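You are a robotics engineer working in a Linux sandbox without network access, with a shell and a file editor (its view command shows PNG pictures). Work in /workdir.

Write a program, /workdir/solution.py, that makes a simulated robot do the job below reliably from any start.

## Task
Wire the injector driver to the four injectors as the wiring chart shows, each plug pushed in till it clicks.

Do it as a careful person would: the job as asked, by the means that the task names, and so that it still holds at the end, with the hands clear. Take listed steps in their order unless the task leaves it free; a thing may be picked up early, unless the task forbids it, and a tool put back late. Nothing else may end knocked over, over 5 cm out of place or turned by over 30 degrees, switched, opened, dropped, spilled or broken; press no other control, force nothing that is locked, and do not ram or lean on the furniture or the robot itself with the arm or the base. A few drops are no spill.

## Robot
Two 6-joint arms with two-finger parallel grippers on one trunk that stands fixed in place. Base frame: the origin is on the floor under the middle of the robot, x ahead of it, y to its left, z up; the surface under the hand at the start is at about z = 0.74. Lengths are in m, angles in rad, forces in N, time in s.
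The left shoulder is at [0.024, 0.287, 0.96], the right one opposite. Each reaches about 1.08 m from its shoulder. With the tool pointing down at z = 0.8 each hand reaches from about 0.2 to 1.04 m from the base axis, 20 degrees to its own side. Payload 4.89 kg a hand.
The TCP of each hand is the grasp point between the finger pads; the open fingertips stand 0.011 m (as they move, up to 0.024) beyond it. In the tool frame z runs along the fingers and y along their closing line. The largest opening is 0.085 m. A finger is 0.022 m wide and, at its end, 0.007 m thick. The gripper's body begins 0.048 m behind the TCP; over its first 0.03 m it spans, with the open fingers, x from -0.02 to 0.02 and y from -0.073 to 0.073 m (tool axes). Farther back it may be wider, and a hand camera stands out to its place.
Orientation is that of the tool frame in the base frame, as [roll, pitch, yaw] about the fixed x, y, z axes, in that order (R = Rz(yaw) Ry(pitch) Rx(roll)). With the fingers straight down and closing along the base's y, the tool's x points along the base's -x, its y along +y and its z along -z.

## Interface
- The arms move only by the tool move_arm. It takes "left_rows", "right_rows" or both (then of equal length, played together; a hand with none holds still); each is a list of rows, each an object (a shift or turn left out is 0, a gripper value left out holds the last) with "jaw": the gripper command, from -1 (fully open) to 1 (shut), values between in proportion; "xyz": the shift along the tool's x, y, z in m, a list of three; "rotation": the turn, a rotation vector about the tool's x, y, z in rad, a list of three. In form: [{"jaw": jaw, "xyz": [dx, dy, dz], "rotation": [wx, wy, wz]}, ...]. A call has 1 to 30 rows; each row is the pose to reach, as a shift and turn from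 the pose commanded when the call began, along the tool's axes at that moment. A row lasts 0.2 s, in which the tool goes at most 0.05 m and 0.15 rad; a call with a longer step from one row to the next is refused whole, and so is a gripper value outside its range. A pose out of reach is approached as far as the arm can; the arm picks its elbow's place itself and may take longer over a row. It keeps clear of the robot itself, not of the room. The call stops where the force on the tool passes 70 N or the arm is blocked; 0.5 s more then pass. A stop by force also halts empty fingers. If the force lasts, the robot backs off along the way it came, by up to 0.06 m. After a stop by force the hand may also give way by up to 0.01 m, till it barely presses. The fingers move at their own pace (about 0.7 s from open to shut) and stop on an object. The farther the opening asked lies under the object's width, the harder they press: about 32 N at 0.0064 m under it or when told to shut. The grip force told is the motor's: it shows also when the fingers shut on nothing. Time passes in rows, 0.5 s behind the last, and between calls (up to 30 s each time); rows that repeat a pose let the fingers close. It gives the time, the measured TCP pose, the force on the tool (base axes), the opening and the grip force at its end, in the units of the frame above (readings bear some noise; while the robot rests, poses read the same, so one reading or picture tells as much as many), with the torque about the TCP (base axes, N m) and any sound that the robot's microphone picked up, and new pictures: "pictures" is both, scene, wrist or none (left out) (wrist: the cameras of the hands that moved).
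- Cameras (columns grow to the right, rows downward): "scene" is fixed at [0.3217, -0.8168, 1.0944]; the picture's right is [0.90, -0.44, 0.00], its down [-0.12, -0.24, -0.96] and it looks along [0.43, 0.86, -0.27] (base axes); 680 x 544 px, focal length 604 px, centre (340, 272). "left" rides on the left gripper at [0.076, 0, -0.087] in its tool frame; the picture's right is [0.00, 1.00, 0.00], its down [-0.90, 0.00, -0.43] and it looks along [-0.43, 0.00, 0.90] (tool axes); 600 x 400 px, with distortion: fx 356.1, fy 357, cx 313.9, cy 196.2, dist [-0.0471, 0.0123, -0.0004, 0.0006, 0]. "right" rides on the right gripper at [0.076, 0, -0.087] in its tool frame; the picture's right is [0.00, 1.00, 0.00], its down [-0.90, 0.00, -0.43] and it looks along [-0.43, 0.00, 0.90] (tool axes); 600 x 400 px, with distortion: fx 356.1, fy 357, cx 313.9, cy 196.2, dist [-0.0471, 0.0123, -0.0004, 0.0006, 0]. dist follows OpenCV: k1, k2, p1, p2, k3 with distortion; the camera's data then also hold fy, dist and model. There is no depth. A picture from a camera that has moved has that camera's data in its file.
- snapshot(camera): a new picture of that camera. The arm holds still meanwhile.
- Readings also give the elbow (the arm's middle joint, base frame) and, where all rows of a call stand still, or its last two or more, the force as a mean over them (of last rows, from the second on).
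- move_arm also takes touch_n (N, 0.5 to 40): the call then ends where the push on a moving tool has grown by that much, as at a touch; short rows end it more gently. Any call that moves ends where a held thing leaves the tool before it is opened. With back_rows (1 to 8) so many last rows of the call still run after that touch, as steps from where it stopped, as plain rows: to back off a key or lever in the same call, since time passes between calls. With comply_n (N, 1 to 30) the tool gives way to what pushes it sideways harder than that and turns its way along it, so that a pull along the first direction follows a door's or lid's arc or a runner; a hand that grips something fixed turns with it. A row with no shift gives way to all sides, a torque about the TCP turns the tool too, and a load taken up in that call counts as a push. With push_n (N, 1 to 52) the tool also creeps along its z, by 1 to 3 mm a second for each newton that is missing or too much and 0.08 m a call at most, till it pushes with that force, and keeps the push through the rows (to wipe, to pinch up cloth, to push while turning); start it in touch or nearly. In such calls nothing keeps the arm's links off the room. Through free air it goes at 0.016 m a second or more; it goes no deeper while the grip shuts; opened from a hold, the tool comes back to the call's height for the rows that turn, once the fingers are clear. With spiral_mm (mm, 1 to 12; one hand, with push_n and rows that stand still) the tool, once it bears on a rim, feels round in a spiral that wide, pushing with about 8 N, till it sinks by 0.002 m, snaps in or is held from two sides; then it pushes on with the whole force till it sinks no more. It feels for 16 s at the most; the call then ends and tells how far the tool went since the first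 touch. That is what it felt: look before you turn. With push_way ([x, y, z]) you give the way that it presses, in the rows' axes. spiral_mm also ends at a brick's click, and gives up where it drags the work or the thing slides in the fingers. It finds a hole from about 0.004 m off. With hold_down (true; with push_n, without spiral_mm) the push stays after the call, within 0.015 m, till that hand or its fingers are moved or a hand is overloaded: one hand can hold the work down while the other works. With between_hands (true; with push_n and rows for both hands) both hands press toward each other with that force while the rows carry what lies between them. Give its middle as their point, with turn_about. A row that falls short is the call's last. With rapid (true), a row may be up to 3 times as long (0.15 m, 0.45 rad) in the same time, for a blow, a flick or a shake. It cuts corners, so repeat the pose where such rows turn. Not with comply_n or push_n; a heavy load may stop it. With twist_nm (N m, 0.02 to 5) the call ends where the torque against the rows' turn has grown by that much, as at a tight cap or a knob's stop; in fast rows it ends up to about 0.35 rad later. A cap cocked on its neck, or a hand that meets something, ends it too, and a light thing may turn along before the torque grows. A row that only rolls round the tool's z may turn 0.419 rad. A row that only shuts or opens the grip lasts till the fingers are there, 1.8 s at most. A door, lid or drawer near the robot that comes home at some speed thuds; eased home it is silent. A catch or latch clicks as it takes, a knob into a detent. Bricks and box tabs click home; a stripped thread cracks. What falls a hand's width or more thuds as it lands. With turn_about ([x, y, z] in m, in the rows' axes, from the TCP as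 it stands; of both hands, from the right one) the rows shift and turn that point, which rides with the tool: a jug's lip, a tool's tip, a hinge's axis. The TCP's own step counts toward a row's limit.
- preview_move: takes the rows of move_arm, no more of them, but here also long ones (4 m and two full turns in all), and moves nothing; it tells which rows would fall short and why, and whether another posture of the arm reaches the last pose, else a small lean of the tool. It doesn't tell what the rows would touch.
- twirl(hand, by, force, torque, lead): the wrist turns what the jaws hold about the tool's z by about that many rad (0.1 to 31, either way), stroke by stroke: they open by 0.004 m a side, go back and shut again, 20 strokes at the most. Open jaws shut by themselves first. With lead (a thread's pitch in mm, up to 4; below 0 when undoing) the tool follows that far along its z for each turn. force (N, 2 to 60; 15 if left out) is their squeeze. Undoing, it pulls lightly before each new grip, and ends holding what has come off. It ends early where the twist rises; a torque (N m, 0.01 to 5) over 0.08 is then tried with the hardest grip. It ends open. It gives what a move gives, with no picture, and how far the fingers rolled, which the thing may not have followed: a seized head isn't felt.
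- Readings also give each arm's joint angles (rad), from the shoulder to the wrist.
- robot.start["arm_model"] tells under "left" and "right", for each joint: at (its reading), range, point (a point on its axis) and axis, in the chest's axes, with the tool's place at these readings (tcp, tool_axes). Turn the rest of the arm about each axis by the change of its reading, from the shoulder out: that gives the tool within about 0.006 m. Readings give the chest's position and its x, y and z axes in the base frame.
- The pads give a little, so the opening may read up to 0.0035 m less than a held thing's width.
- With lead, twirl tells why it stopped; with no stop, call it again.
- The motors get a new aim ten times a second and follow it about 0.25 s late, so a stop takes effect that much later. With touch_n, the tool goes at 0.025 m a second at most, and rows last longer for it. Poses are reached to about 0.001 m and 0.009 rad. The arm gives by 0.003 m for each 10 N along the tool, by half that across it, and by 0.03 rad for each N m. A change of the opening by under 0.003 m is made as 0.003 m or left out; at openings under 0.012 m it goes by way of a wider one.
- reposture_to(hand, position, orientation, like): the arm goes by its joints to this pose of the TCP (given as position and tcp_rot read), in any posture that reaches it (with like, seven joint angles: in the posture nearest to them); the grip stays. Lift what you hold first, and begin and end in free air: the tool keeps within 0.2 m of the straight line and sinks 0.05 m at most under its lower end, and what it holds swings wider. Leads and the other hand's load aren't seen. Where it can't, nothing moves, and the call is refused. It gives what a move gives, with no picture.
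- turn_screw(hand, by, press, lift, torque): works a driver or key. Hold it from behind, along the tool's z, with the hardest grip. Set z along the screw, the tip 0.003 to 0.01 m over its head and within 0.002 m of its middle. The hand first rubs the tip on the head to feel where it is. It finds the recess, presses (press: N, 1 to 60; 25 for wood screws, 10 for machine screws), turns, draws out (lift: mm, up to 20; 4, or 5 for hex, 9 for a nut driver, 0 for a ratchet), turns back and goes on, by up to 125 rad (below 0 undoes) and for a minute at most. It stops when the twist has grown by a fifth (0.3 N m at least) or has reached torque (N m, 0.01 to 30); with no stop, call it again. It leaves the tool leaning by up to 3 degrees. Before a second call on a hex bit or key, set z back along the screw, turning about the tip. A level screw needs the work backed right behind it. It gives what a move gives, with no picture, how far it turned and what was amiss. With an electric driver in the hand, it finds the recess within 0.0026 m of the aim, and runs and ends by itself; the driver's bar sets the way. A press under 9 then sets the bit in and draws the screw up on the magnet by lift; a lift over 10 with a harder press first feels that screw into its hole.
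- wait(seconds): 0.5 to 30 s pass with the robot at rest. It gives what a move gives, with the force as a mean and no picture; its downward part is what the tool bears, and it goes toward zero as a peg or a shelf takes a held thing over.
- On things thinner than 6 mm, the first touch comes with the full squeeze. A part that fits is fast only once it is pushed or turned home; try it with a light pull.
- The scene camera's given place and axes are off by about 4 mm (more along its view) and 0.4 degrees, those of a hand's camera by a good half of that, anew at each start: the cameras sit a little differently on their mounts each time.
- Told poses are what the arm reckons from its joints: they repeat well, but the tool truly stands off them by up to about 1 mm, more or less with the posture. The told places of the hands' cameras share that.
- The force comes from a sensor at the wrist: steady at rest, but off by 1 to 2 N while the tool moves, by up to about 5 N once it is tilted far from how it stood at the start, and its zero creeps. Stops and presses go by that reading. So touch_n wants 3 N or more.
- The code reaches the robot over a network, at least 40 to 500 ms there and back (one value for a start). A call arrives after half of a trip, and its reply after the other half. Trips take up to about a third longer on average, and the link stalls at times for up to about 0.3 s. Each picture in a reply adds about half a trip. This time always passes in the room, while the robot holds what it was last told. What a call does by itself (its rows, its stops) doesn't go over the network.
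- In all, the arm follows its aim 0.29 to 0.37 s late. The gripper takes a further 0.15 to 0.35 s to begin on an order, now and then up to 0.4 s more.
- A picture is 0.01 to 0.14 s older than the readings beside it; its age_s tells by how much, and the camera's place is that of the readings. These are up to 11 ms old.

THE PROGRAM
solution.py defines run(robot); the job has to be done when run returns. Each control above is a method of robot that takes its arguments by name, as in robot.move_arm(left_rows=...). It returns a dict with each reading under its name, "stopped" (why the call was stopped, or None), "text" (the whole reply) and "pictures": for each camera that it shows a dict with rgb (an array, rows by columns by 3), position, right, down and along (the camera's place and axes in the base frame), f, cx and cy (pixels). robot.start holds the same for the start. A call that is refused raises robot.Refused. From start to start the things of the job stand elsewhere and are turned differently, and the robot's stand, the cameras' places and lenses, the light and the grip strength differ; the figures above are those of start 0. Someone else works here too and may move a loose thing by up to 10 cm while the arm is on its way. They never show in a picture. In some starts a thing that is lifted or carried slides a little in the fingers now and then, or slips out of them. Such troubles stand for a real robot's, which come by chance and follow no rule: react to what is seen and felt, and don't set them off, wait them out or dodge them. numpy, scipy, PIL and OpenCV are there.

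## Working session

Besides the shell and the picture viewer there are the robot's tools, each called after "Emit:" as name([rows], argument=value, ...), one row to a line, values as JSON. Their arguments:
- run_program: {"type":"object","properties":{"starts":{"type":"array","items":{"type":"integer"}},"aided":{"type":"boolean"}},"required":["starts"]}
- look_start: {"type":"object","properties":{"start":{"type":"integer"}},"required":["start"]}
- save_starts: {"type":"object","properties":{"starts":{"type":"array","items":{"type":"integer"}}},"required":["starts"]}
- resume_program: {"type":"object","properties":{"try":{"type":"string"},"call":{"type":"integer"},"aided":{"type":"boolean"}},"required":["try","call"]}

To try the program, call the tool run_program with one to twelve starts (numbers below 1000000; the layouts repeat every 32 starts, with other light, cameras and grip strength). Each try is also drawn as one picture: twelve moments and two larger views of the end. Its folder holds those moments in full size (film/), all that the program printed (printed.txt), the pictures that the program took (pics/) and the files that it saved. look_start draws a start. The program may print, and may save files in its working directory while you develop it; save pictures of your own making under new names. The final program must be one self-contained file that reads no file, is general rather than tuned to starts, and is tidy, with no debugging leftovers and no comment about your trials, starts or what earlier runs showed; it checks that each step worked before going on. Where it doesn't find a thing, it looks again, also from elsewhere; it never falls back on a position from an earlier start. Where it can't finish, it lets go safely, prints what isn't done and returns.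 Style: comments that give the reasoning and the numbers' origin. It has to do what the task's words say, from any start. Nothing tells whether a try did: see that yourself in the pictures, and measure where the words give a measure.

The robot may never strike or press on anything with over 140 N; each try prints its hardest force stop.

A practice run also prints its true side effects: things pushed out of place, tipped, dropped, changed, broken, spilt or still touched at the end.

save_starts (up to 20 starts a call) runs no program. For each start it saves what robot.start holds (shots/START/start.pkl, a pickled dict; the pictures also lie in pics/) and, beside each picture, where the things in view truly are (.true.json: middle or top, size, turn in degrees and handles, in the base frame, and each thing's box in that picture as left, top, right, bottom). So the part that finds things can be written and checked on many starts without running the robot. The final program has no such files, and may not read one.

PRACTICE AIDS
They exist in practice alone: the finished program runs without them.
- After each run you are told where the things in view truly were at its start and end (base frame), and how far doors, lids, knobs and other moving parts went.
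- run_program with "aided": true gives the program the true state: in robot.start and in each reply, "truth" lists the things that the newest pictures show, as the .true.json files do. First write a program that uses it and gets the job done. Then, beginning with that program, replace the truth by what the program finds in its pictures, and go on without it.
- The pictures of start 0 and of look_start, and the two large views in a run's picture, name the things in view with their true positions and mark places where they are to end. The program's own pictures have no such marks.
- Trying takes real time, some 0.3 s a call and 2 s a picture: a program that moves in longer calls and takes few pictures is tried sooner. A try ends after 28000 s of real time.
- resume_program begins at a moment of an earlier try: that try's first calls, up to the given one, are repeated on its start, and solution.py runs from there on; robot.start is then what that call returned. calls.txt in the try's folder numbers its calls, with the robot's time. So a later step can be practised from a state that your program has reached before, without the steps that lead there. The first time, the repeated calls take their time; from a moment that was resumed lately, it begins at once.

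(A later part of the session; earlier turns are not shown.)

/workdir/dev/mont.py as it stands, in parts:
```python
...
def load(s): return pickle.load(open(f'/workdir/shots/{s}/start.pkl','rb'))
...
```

View /workdir/v/sc0.png

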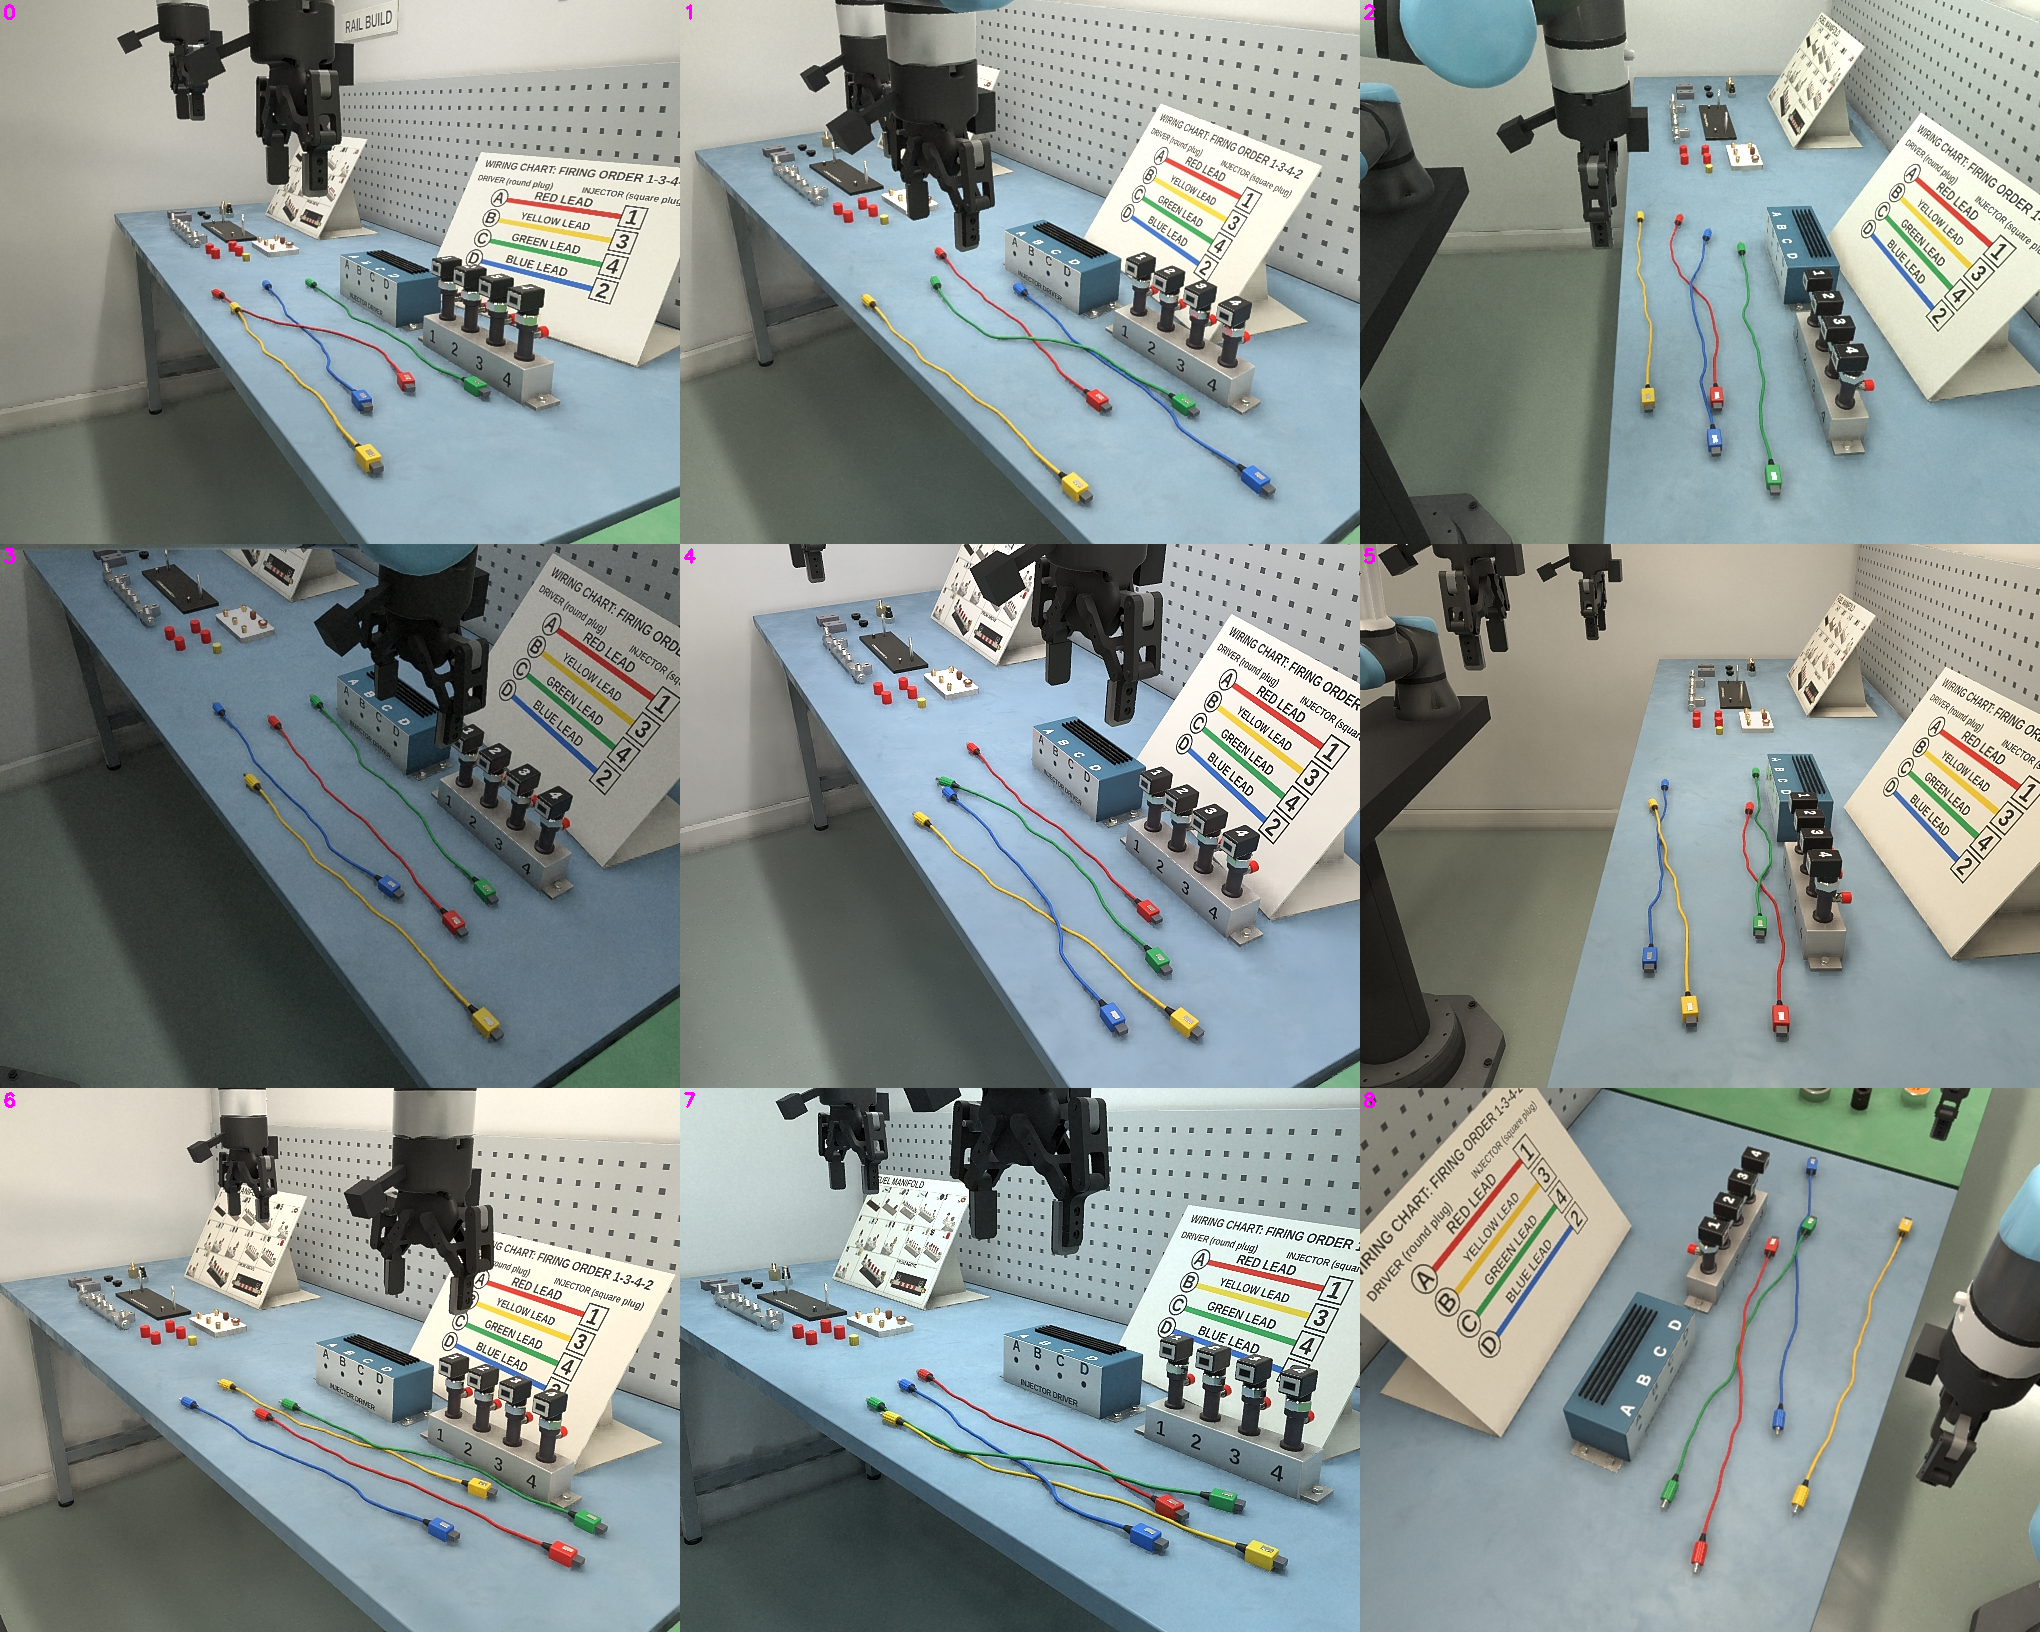

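View /workdir/v/sc1.png

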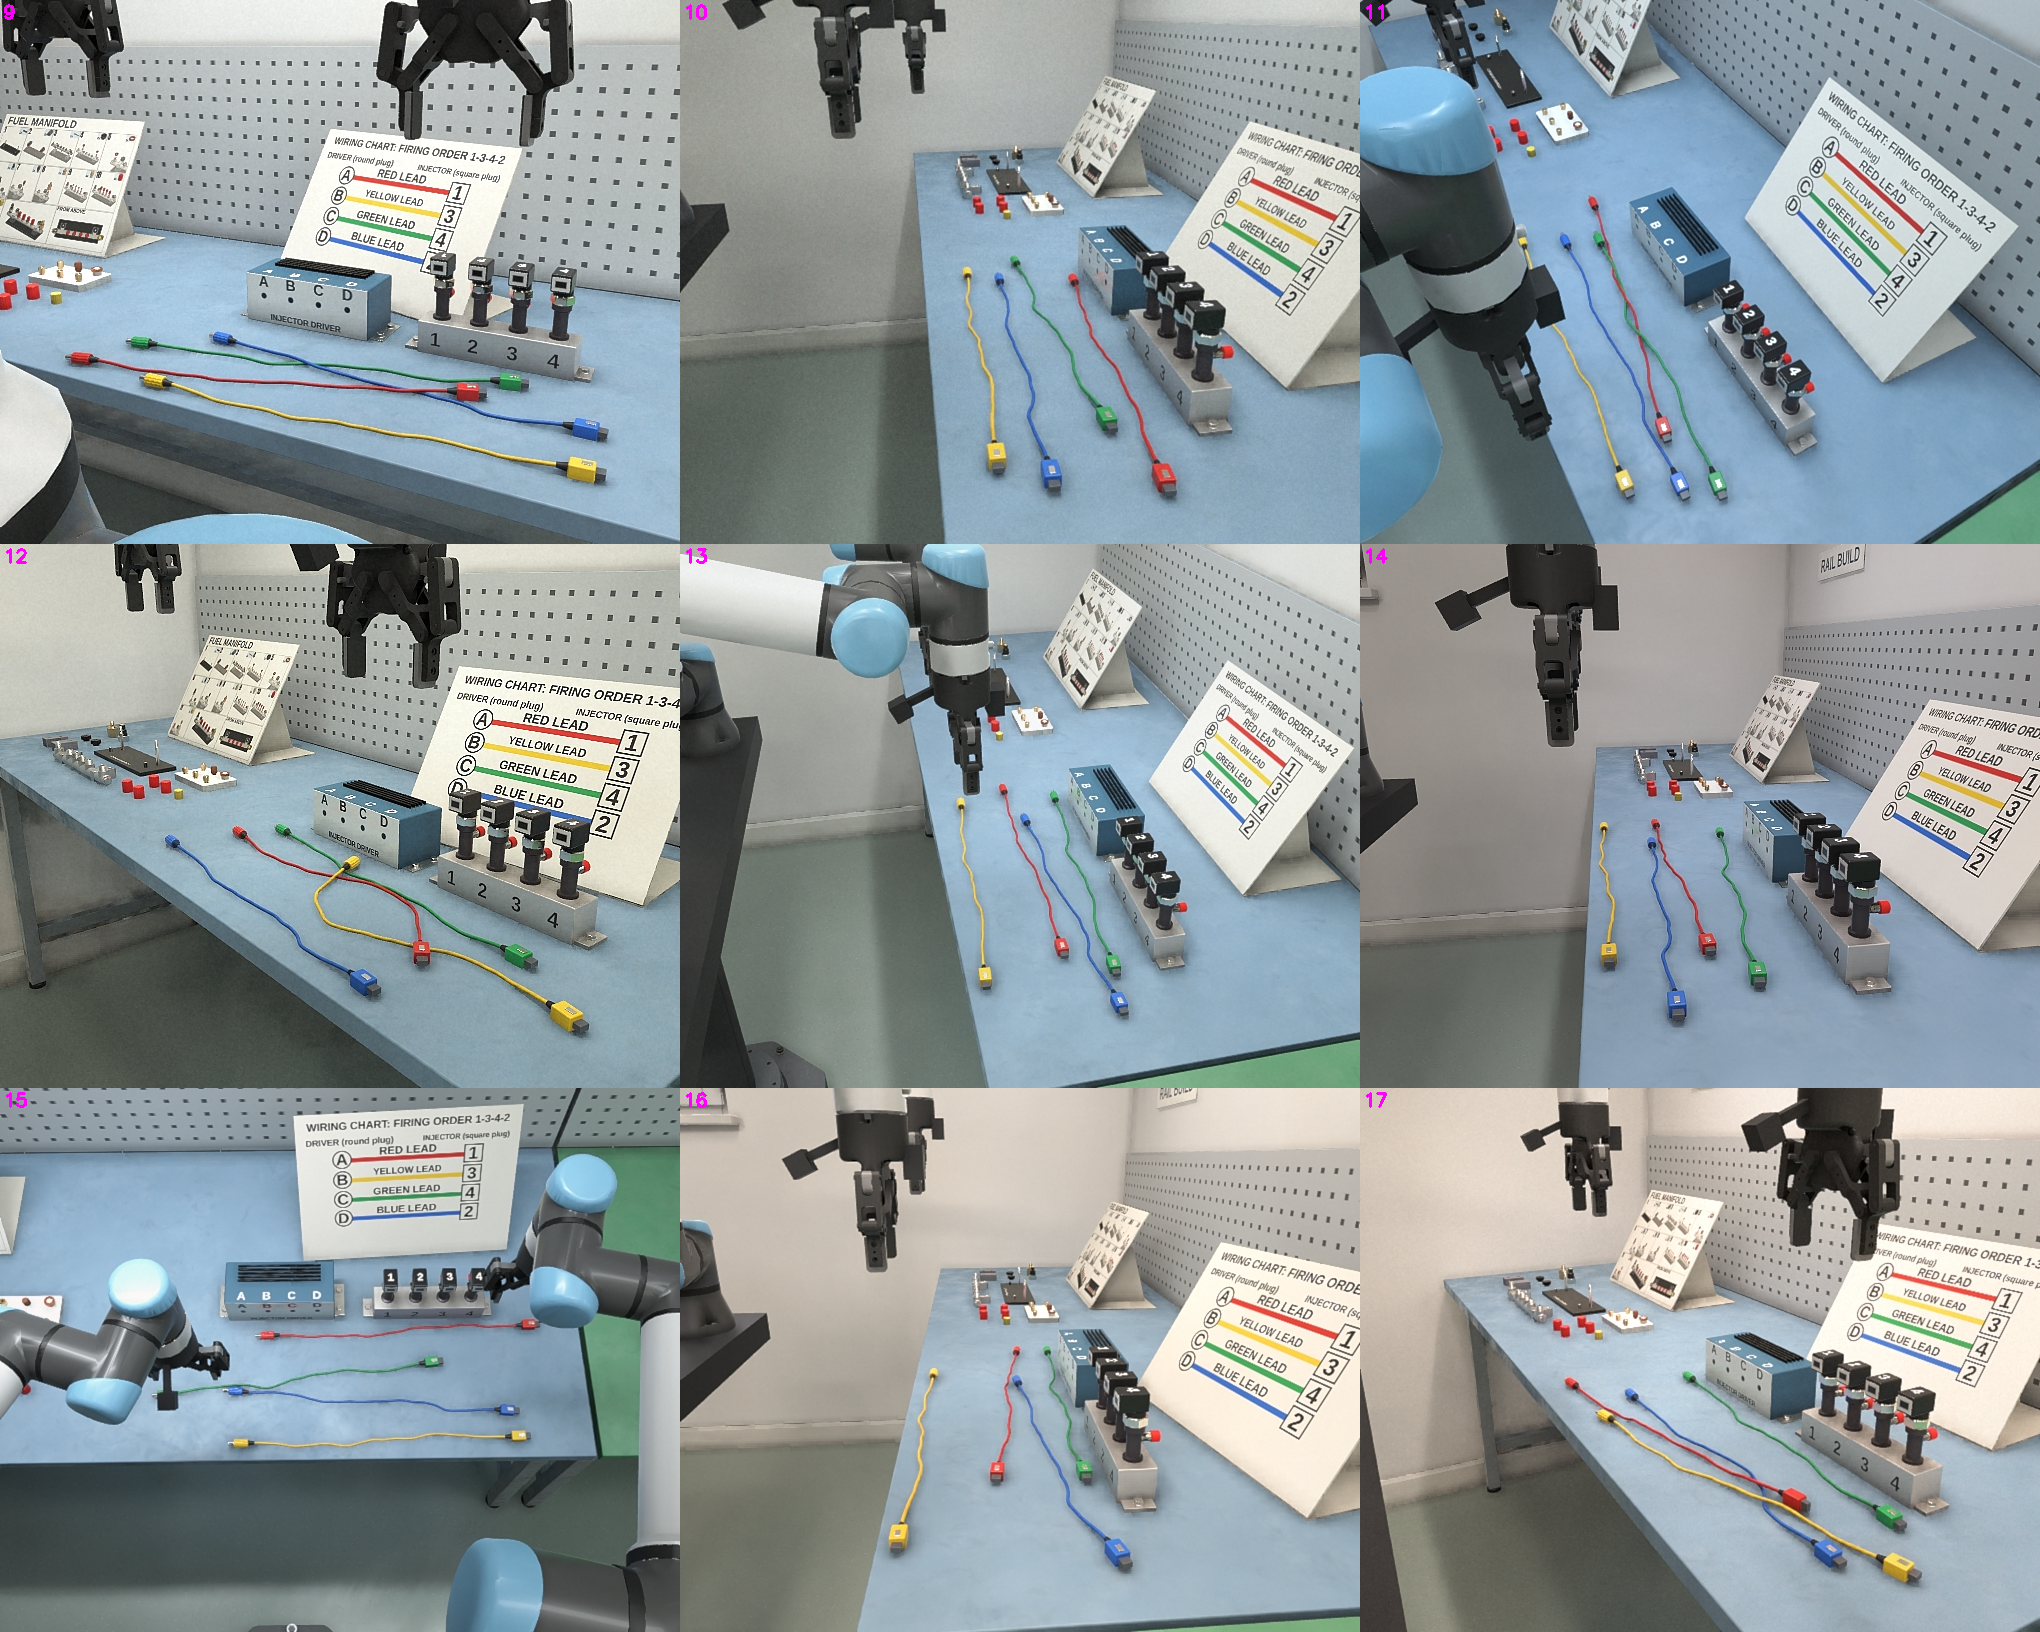

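View /workdir/v/sc2.png

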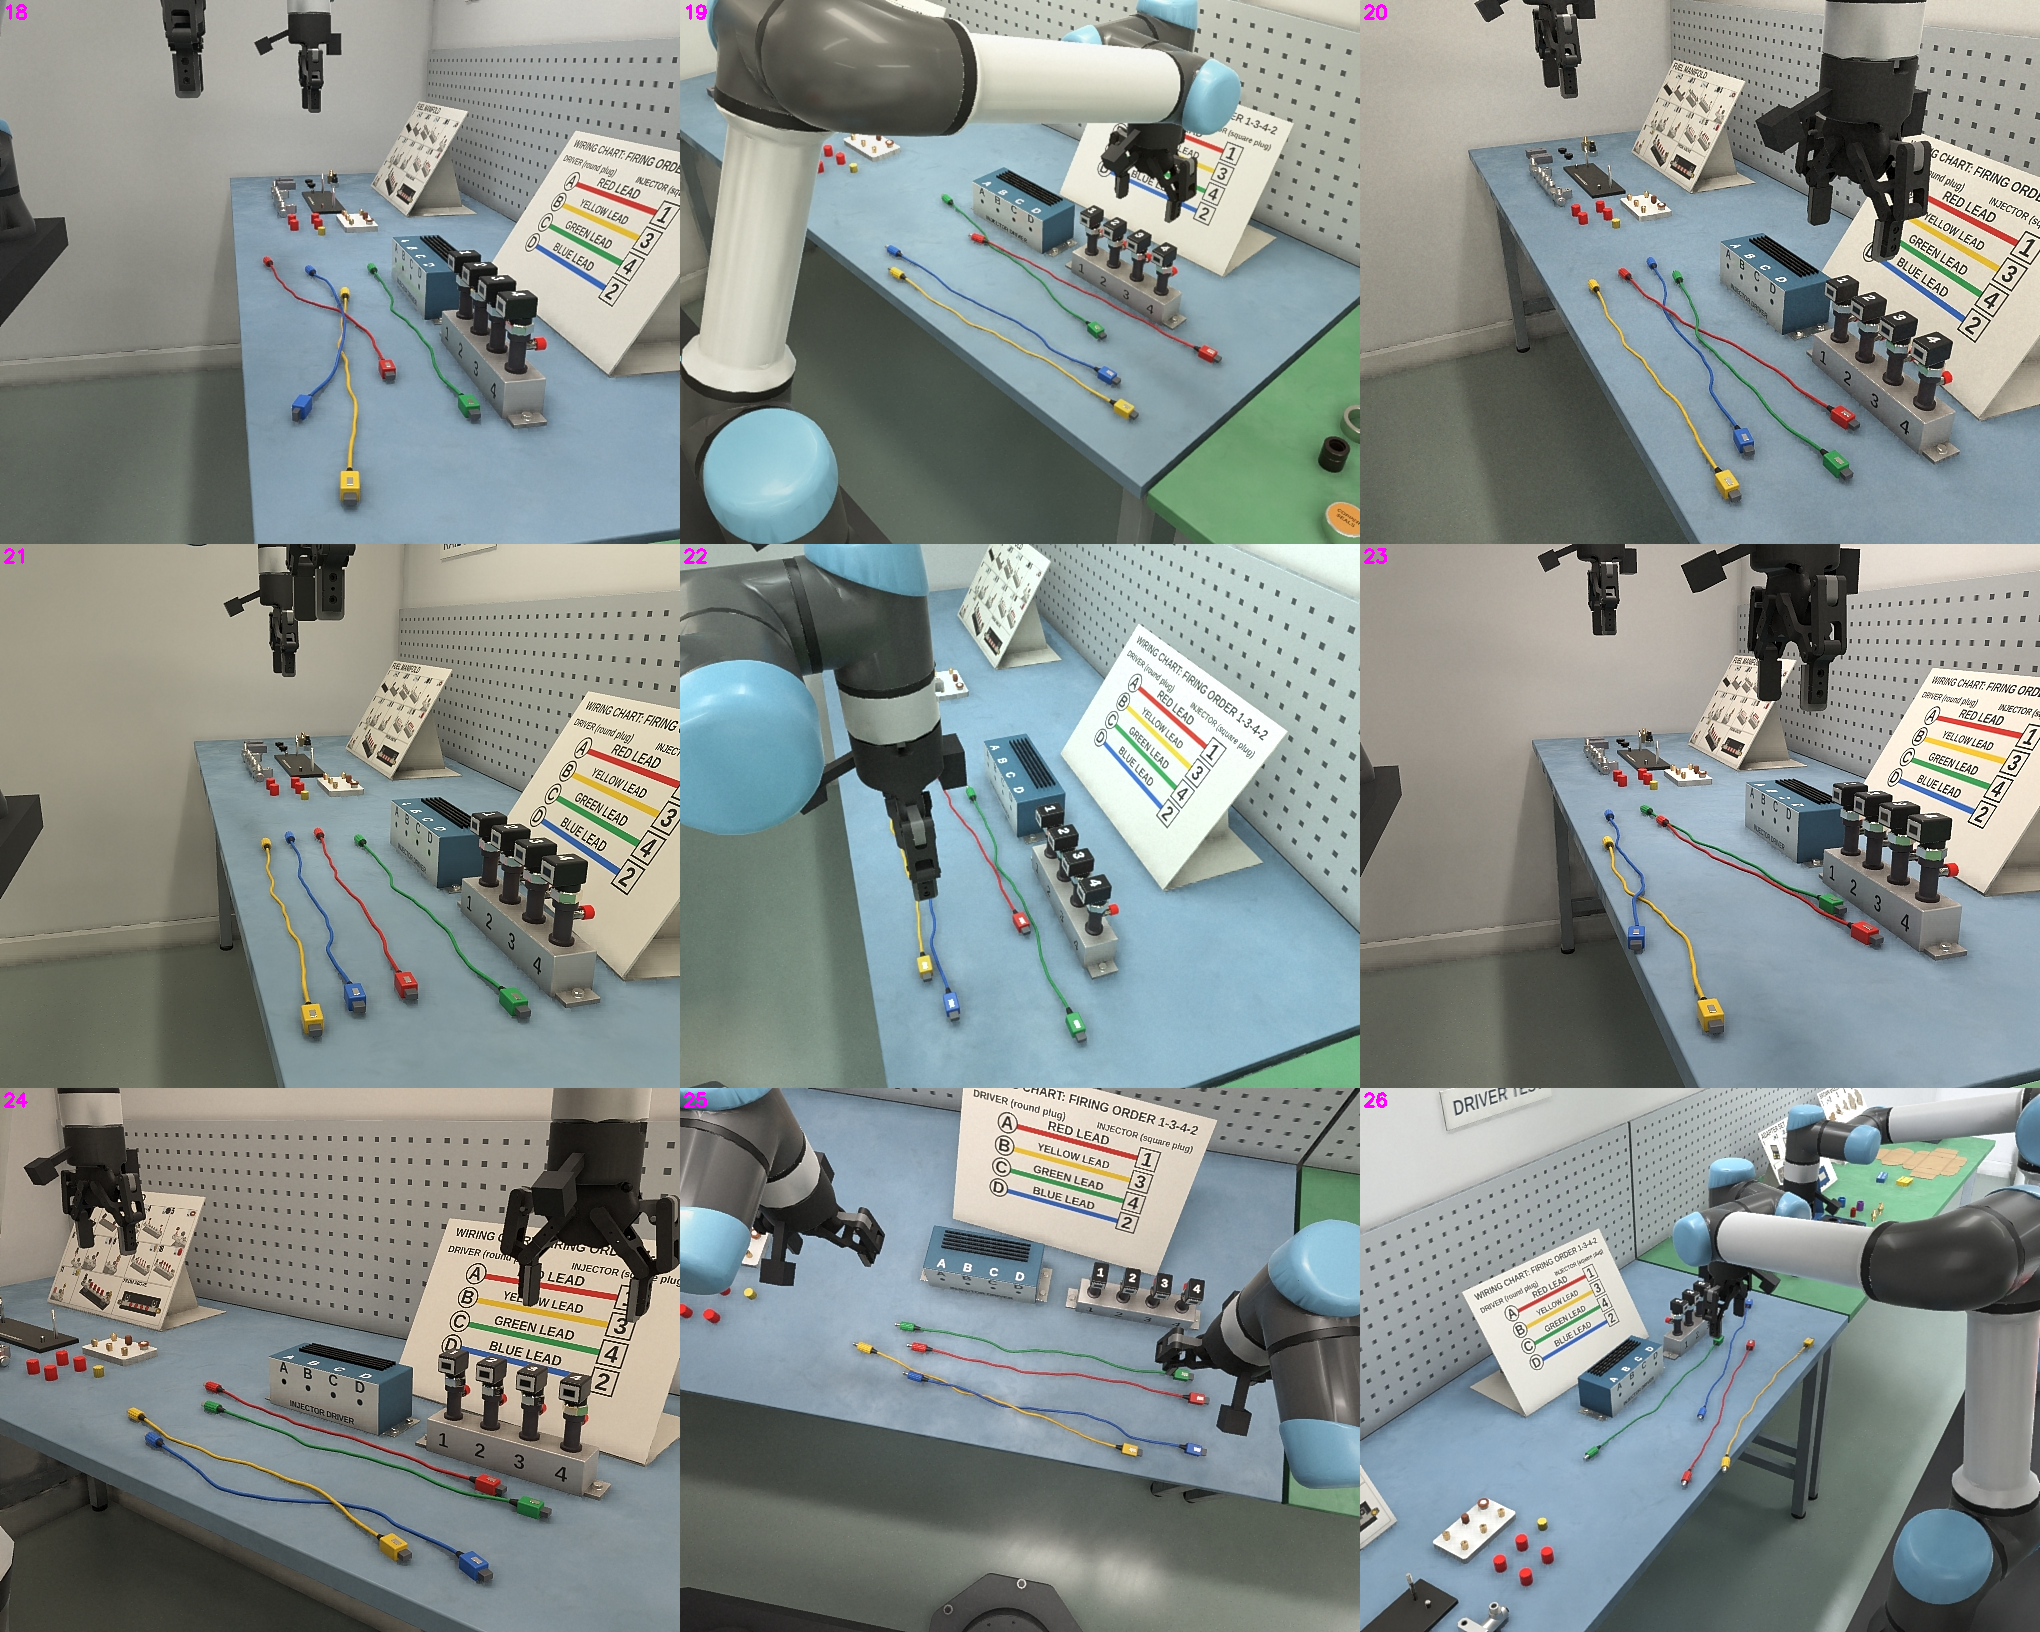

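View /workdir/v/sc3.png

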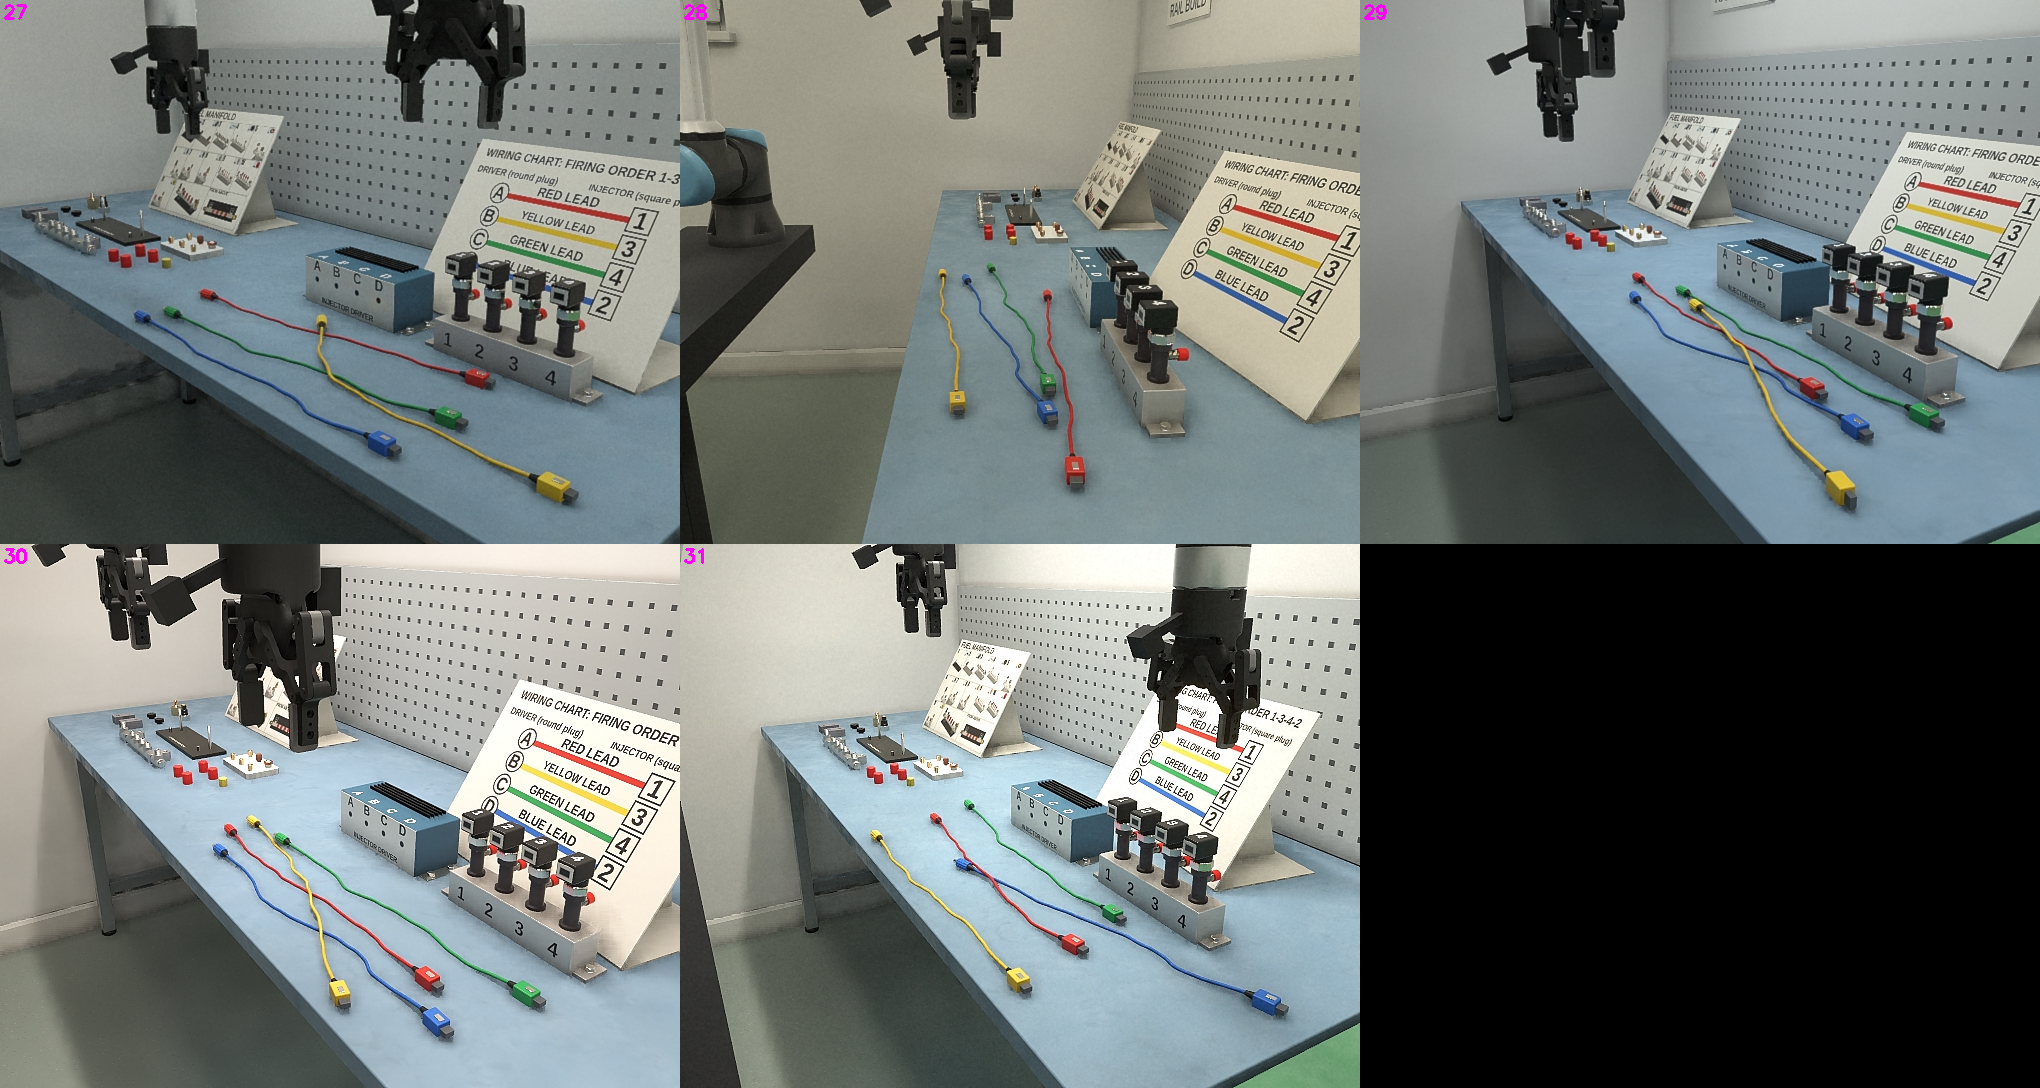

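```bash
cd /workdir; python3 -c "
import json
names=set()
for s in range(32):
    T={}
    for c in ['scene','left','right']:
        for t in json.load(open(f'shots/{s}/pics/000_{c}.true.json'))['things']: T[t['name']]=t
    names|=set(T)
    print(s,' '.join('%s%s(%d,%d,%d)'%(n[0],n.split()[1][0],t['centre'][0]*1000,t['centre'][1]*1000,t['yaw']) for n,t in T.items() if 'plug' in n and n.split()[0] in 'red yellow green blue'), set(t['centre'][2] for n,t in T.items() if 'plug' in n))
print(names)
"
```

```text
0 rr(598,265,12) rs(715,-212,164) yr(603,170,-2) ys(586,-344,178) gr(784,251,0) gs(787,-264,-180) br(700,279,-7) bs(639,-232,173) {0.748}
1 rr(796,298,-7) rs(734,-212,178) yr(604,204,1) ys(610,-311,-179) gr(727,197,-17) gs(819,-284,176) br(833,92,-6) bs(781,-420,174) {0.748}
2 rr(647,368,-14) rs(678,-133,179) yr(565,385,2) ys(581,-129,-178) gr(765,246,-3) gs(734,-268,177) br(702,302,-15) bs(668,-207,-179) {0.748}
3 rr(755,113,-2) rs(734,-401,178) yr(648,-15,3) ys(673,-529,-177) gr(851,131,-5) gs(803,-381,175) br(691,205,-3) bs(700,-308,-170) {0.748}
4 rr(793,179,2) rs(805,-335,-179) yr(623,4,12) ys(729,-499,-169) gr(702,89,29) gs(761,-411,177) br(691,54,6) bs(664,-456,177) {0.748}
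5 rr(827,-12,-9) rs(823,-520,176) yr(645,3,15) ys(722,-505,-174) gr(852,153,-4) gs(815,-358,175) br(663,93,1) bs(671,-421,-179) {0.748}
6 rr(612,166,8) rs(688,-343,-172) yr(626,310,12) ys(719,-194,-165) gr(667,172,9) gs(764,-324,-178) br(537,282,8) bs(613,-227,-172) {0.748}
7 rr(774,320,-4) rs(734,-191,173) yr(639,202,7) ys(728,-303,-172) gr(650,262,0) gs(790,-220,-163) br(725,297,-2) bs(670,-211,-175) {0.748}
8 rr(733,260,11) rs(828,-243,-175) yr(645,141,0) ys(643,-373,180) gr(800,202,3) gs(789,-312,175) br(709,48,14) bs(830,-452,-167) {0.748}
9 rr(618,237,14) rs(757,-259,-160) yr(609,101,4) ys(642,-413,-176) gr(698,204,13) gs(810,-298,-167) br(765,110,-5) bs(729,-403,-180) {0.748}
10 rr(839,111,-4) rs(802,-403,176) yr(658,174,-2) ys(641,-340,178) gr(754,219,2) gs(775,-295,-178) br(712,137,-2) bs(692,-377,178) {0.748}
11 rr(784,342,-7) rs(679,-161,170) yr(626,306,-3) ys(596,-207,177) gr(752,240,-5) gs(704,-270,171) br(696,267,-4) bs(660,-246,176) {0.748, 0.749}
12 rr(760,298,-7) rs(708,-178,138) yr(816,75,-68) ys(729,-353,169) gr(822,262,-4) gs(787,-251,176) br(654,330,-4) bs(617,-183,176) {0.748}
13 rr(692,153,-1) rs(686,-362,179) yr(595,112,-4) ys(558,-402,176) gr(791,97,-4) gs(753,-416,176) br(712,21,3) bs(736,-493,-177) {0.748}
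14 rr(710,251,2) rs(729,-264,-178) yr(605,245,1) ys(609,-270,-180) gr(829,172,-6) gs(773,-340,174) br(692,131,-2) bs(676,-383,178) {0.748}
15 rr(730,7,2) rs(746,-507,-178) yr(511,51,1) ys(518,-464,-179) gr(610,200,7) gs(669,-311,-173) br(614,65,-5) bs(569,-448,175) {0.748}
16 rr(738,370,-8) rs(672,-140,172) yr(566,241,-1) ys(555,-273,179) gr(805,366,-2) gs(788,-147,-180) br(725,190,6) bs(790,-320,-165) {0.748}
17 rr(488,261,97) rs(599,-242,122) yr(489,100,12) ys(614,-398,-164) gr(686,191,-1) gs(673,-324,179) br(560,163,0) bs(566,-344,-178) {0.748, 0.749}
18 rr(594,301,11) rs(714,-188,178) yr(711,95,-8) ys(622,-412,170) gr(787,221,0) gs(784,-294,180) br(669,230,2) bs(595,-263,142) {0.748, 0.749}
19 rr(705,45,15) rs(758,-467,-174) yr(517,59,5) ys(565,-454,-175) gr(754,206,-9) gs(669,-302,171) br(556,124,5) bs(601,-389,-175) {0.748}
20 rr(665,172,6) rs(772,-329,-169) yr(599,151,-1) ys(588,-363,179) gr(747,117,-11) gs(714,-391,-177) br(727,193,-9) bs(639,-311,170) {0.748}
21 rr(653,345,-3) rs(627,-168,177) yr(553,310,-4) ys(520,-203,176) gr(714,291,1) gs(719,-224,-179) br(598,337,-3) bs(569,-177,177) {0.748}
22 rr(718,399,4) rs(758,-114,-175) yr(624,367,-2) ys(606,-147,178) gr(770,218,0) gs(770,-297,-180) br(640,297,-1) bs(627,-217,179) {0.748}
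23 rr(630,134,8) rs(727,-371,-168) yr(516,37,-2) ys(515,-473,176) gr(621,216,11) gs(731,-288,-170) br(548,203,-4) bs(487,-305,166) {0.748}
24 rr(799,294,-4) rs(765,-219,176) yr(650,303,-8) ys(585,-202,163) gr(739,231,1) gs(745,-283,-179) br(608,210,-11) bs(605,-284,157) {0.748}
25 rr(638,271,0) rs(634,-243,180) yr(618,370,-10) ys(520,-136,176) gr(674,303,0) gs(674,-212,180) br(581,265,-7) bs(541,-246,176) {0.748}
26 rr(572,223,14) rs(686,-278,-167) yr(526,147,22) ys(564,-362,178) gr(778,256,-6) gs(767,-257,-178) br(651,26,16) bs(788,-470,-164) {0.748, 0.747}
27 rr(693,346,9) rs(772,-163,-171) yr(754,118,-40) ys(636,-358,-178) gr(603,306,5) gs(665,-205,-173) br(558,319,1) bs(570,-196,-179) {0.748}
28 rr(665,165,-4) rs(625,-348,176) yr(471,308,4) ys(508,-205,-176) gr(571,343,8) gs(622,-168,-179) br(519,270,10) bs(612,-236,-170) {0.748}
29 rr(752,271,1) rs(764,-243,-179) yr(776,83,33) ys(668,-419,-84) gr(790,162,5) gs(832,-351,-175) br(704,167,-7) bs(751,-337,179) {0.748, 0.749}
30 rr(694,327,-3) rs(714,-187,-178) yr(745,339,0) ys(613,-155,164) gr(754,245,4) gs(790,-268,-176) br(647,260,3) bs(674,-250,178) {0.748}
31 rr(593,315,-2) rs(570,-197,-167) yr(464,284,1) ys(471,-230,-179) gr(684,357,-6) gs(664,-157,-177) br(551,93,16) bs(691,-403,-165) {0.748}
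{'blue injector lead', 'blue square plug', 'small drive hub', 'green round plug', 'yellow round plug', 'red injector lead', 'yellow injector lead', 'red square plug', 'red round plug', 'wiring chart', 'green square plug', 'blue round plug', 'yellow square plug', 'brass restrictor', 'red outlet cap', 'yellow inlet cap', 'copper seal ring', 'green injector lead'}
```

```bash
cd /workdir; cat > dev/base0.py <<'E'
import numpy as np, cv2, pickle
from scipy.spatial.transform import Rotation as Rot
DOWN=np.diag([-1.,1,-1])
def rv(v): return Rot.from_rotvec(v).as_matrix()
def ori(yaw=0,pitch=0,roll=0):
    return rv([0,0,np.radians(yaw)])@rv([np.radians(roll),0,0])@rv([0,-np.radians(pitch),0])@DOWN
CAM=np.array([0.076,0,-0.087])
class Bot:
    def __init__(s,robot):
        s.r=robot; s.last=robot.start
    def pose(s,h):
        return np.array(s.last[h+'_position']),Rot.from_euler('xyz',s.last[h+'_tcp_rot']).as_matrix()
    def go(s,step=0.04,turn=0.13,jaw=None,hold=0,verbose=False,**kw):
        T={h:kw.pop(h) for h in('left','right') if h in kw}
        D={};n=1
        for h,(p,R) in T.items():
            p0,R0=s.pose(h)
            if R is None: R=R0
            d=R0.T@(np.array(p)-p0); w=Rot.from_matrix(R0.T@R).as_rotvec()
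            D[h]=d,w; n=max(n,int(np.ceil(max(np.linalg.norm(d)/step,np.linalg.norm(w)/turn))))
        n=min(n,30-hold)
        for h,(d,w) in D.items():
            rows=[{'xyz':list(d*min(k,n)/n),'rotation':list(w*min(k,n)/n)} for k in range(1,n+1+hold)]
            if jaw is not None:
                for r in rows: r['jaw']=float(np.clip(1-2*jaw/0.085,-1,1))
            kw[h+'_rows']=rows
        s.last=s.r.move_arm(**kw)
        if verbose or s.last['stopped']: print(s.last['text'])
        for h,(p,R) in T.items():
            print('go %.1f'%s.last['clock'],h,np.round(p,4),'->',s.last[h+'_position'],s.last[h+'_tcp_rot'],'F',s.last[h+'_contact_force'],'T',s.last[h+'_torque'],'w',s.last[h+'_gripper_width'],s.last[h+'_grasp_force'])
        return s.last
def camat(c,R): return np.array(c)-R@CAM,R
E
cat dev/base0.py > solution.py; cat >> solution.py <<'E'
def run(robot):
    b=Bot(robot)
    b.go(left=camat([0.55,0.12,1.0],ori(0,25)),right=camat([0.55,-0.2,1.0],ori(0,25)),pictures='both',verbose=True)
    b.go(left=camat([0.62,0.10,0.88],ori(0,45)),right=camat([0.62,-0.2,0.92],ori(0,45)),pictures='both')
    b.go(left=camat([0.66,0.10,0.85],ori(0,45)),right=camat([0.66,-0.2,0.90],ori(0,50)),pictures='both')
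    b.go(left=camat([0.66,0.20,0.85],ori(-30,45)),right=camat([0.66,-0.3,0.90],ori(30,50)),pictures='wrist')
    b.go(left=camat([0.66,0.0,0.85],ori(30,45)),pictures='wrist')
    b.go(left=camat([0.66,0.2,0.95],ori(0,15)),pictures='wrist')
    b.go(right=camat([0.66,-0.1,0.90],ori(-30,50)),pictures='wrist')
    b.go(left=camat([0.70,0.1,0.92],ori(0,10)),right=camat([0.70,-0.2,1.0],ori(0,10)),pictures='wrist')
    b.go(left=camat([0.78,0.1,1.0],ori(0,0)),right=camat([0.78,-0.2,1.05],ori(0,0)),pictures='wrist')
    b.go(left=([0.603,0.17,0.9],ori(88,0)),right=([0.586,-0.344,0.95],ori(-92,0)),pictures='both')
    b.go(left=([0.603,0.17,0.80],ori(88,0)),right=([0.586,-0.344,0.80],ori(-92,0)),pictures='both')
    b.go(left=([0.603,0.17,0.80],ori(88,0)),right=([0.586,-0.344,0.80],ori(-92,0)),jaw=0.035,hold=4,pictures='both')
    b.go(left=([0.603,0.17,0.767],ori(88,0)),right=([0.586,-0.344,0.767],ori(-92,0)),step=0.008,pictures='both')
    b.go(left=([0.603,0.17,0.767],ori(88,0)),right=([0.586,-0.344,0.767],ori(-92,0)),jaw=0,hold=4,pictures='both',verbose=True)
    b.go(left=([0.603,0.15,0.82],ori(88,0)),right=([0.586,-0.324,0.82],ori(-92,0)),step=0.02,pictures='both')
    b.go(left=([0.70,0.12,0.81],ori(0,0)),right=([0.70,-0.22,0.88],ori(0,0)),step=0.02,pictures='both')
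    b.go(left=([0.76,0.12,0.803],ori(0,0)),right=([0.76,-0.22,0.87],ori(0,0)),step=0.02,pictures='both',verbose=True)
E
```

```text
(no output)
```

Emit:
run_program(starts=[0], aided=true)

```text
start 0: the program ran to its end; ended at 38 s after 17 calls; force stops 0; side effects: wr yellow lead a is still touched; wr yellow lead b is still touched; picture: runs/003_start0/film.png
truly, at the start (base frame, m): red injector lead middle [0.679, 0.026, 0.744]; red round plug middle [0.598, 0.265, 0.748], turned 12.0 degrees; red square plug middle [0.715, -0.212, 0.748], turned 164.0 degrees; yellow injector lead middle [0.595, -0.088, 0.743]; yellow round plug middle [0.603, 0.17, 0.748], turned -2.0 degrees; yellow square plug middle [0.586, -0.344, 0.748], turned 178.0 degrees; green injector lead middle [0.786, -0.007, 0.743]; green round plug middle [0.784, 0.251, 0.748], turned 0.0 degrees; green square plug middle [0.787, -0.264, 0.748], turned -180.0 degrees; blue injector lead middle [0.672, 0.023, 0.743]; blue round plug middle [0.7, 0.279, 0.748], turned -7.0 degrees; blue square plug middle [0.639, -0.232, 0.748], turned 173.0 degrees
truly, at the end (base frame, m): red injector lead middle [0.67, 0.027, 0.744]; red round plug middle [0.6, 0.269, 0.748], turned 8.0 degrees; red square plug middle [0.716, -0.213, 0.748], turned 171.0 degrees; yellow injector lead middle [0.665, -0.051, 0.783]; yellow round plug middle [0.759, 0.12, 0.783], turned -90.0 degrees; yellow square plug middle [0.76, -0.22, 0.851], turned -90.0 degrees; green injector lead middle [0.786, -0.007, 0.743]; green round plug middle [0.784, 0.251, 0.748], turned 0.0 degrees; green square plug middle [0.787, -0.264, 0.748], turned -180.0 degrees; blue injector lead middle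 [0.672, 0.023, 0.743]; blue round plug middle [0.7, 0.279, 0.748], turned -7.0 degrees; blue square plug middle [0.639, -0.232, 0.748], turned 173.0 degrees; wiring chart middle [1.087, -0.083, 0.873], turned -79.0 degrees; yellow inlet cap middle [0.733, 0.515, 0.749], turned -90.0 degrees
66]
right_tcp_rot: [-3.138, 0.005, 1.536]
right_contact_force: [-0.1, 0.5, -0.1]
right_mean force: [-0.31, 0.6, 0.27]
right_torque: [-0.08, -0.01, 0.01]
right_gripper_width: 0.018
right_grasp_force: 31.8
right_joint angles: [-0.108, 0.487, 0.0, 2.07, 2.553, 1.576, 1.496]
right_elbow: [0.2578, -0.4349, 1.3359]
left joints allow a turn about the tool's z of: [4.712, -1.222]
right joints allow a turn about the tool's z of: [1.571, -4.538]
chest position: [-0.0001, -0.0, 0.96]
chest axes: [[1.0, 0.0, 0.0], [0.0, 1.0, 0.0], [0.0, 0.0, 1.0]]
go 30.2 left [0.603 0.17  0.767] -> [0.6035, 0.1706, 0.7677] [-3.14, -0.002, -1.607] F [1.3, -1.0, 1.9] T [0.01, -0.02, 0.01] w 0.016 32.2
go 30.2 right [ 0.586 -0.344  0.767] -> [0.586, -0.3439, 0.7666] [-3.138, 0.005, 1.536] F [-0.1, 0.5, -0.1] T [-0.08, -0.01, 0.01] w 0.018 31.8
go 31.8 left [0.603 0.15  0.82 ] -> [0.6029, 0.1497, 0.8192] [3.134, 0.004, -1.608] F [-0.1, -0.7, -1.0] T [0.12, 0.02, -0.03] w 0.016 32.1
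go 31.8 right [ 0.586 -0.324  0.82 ] -> [0.5856, -0.3242, 0.82] [3.14, -0.001, 1.536] F [-0.3, 0.3, -0.3] T [-0.07, -0.05, 0.0] w 0.018 31.9
go 35.5 left [0.7  0.12 0.81] -> [0.7002, 0.1201, 0.8103] [3.142, 0.007, -3.138] F [-0.1, -0.1, -0.6] T [0.01, -0.02, 0.0] w 0.016 31.5
go 35.5 right [ 0.7  -0.22  0.88] -> [0.7007, -0.22, 0.8801] [3.138, 0.002, 3.135] F [-0.7, 0.6, -0.2] T [-0.08, -0.11, -0.01] w 0.018 32.2
clock: 37.3
left_position: [0.7598, 0.1199, 0.8027]
left_tcp_rot: [3.14, 0.0, -3.14]
left_contact_force: [0.1, -0.6, -0.4]
left_torque: [0.06, 0.04, 0.02]
left_gripper_width: 0.016
left_grasp_force: 31.5
left_joint angles: [0.229, 0.831, 0.0, 1.283, 2.112, 1.573, 0.23]
left_elbow: [0.364, 0.342, 1.247]
right_position: [0.7596, -0.2202, 0.8697]
right_tcp_rot: [-3.138, -0.002, -3.14]
right_contact_force: [-0.7, 1.0, -0.1]
right_torque: [-0.14, -0.11, 0.0]
right_gripper_width: 0.018
right_grasp_force: 31.7
right_joint angles: [0.094, 0.679, 0.0, 1.367, 2.044, 1.574, 0.093]
right_elbow: [0.325, -0.3879, 1.291]
left joints allow a turn about the tool's z of: [3.142, -2.793]
right joints allow a turn about the tool's z of: [2.967, -3.142]
chest position: [-0.0, -0.0, 0.96]
chest axes: [[1.0, 0.0, 0.0], [0.0, 1.0, 0.0], [0.0, 0.0, 1.0]]
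go 37.3 left [0.76  0.12  0.803] -> [0.7598, 0.1199, 0.8027] [3.14, 0.0, -3.14] F [0.1, -0.6, -0.4] T [0.06, 0.04, 0.02] w 0.016 31.5
go 37.3 right [ 0.76 -0.22  0.87] -> [0.7596, -0.2202, 0.8697] [-3.138, -0.002, -3.14] F [-0.7, 1.0, -0.1] T [-0.14, -0.11, 0.0] w 0.018 31.7
```

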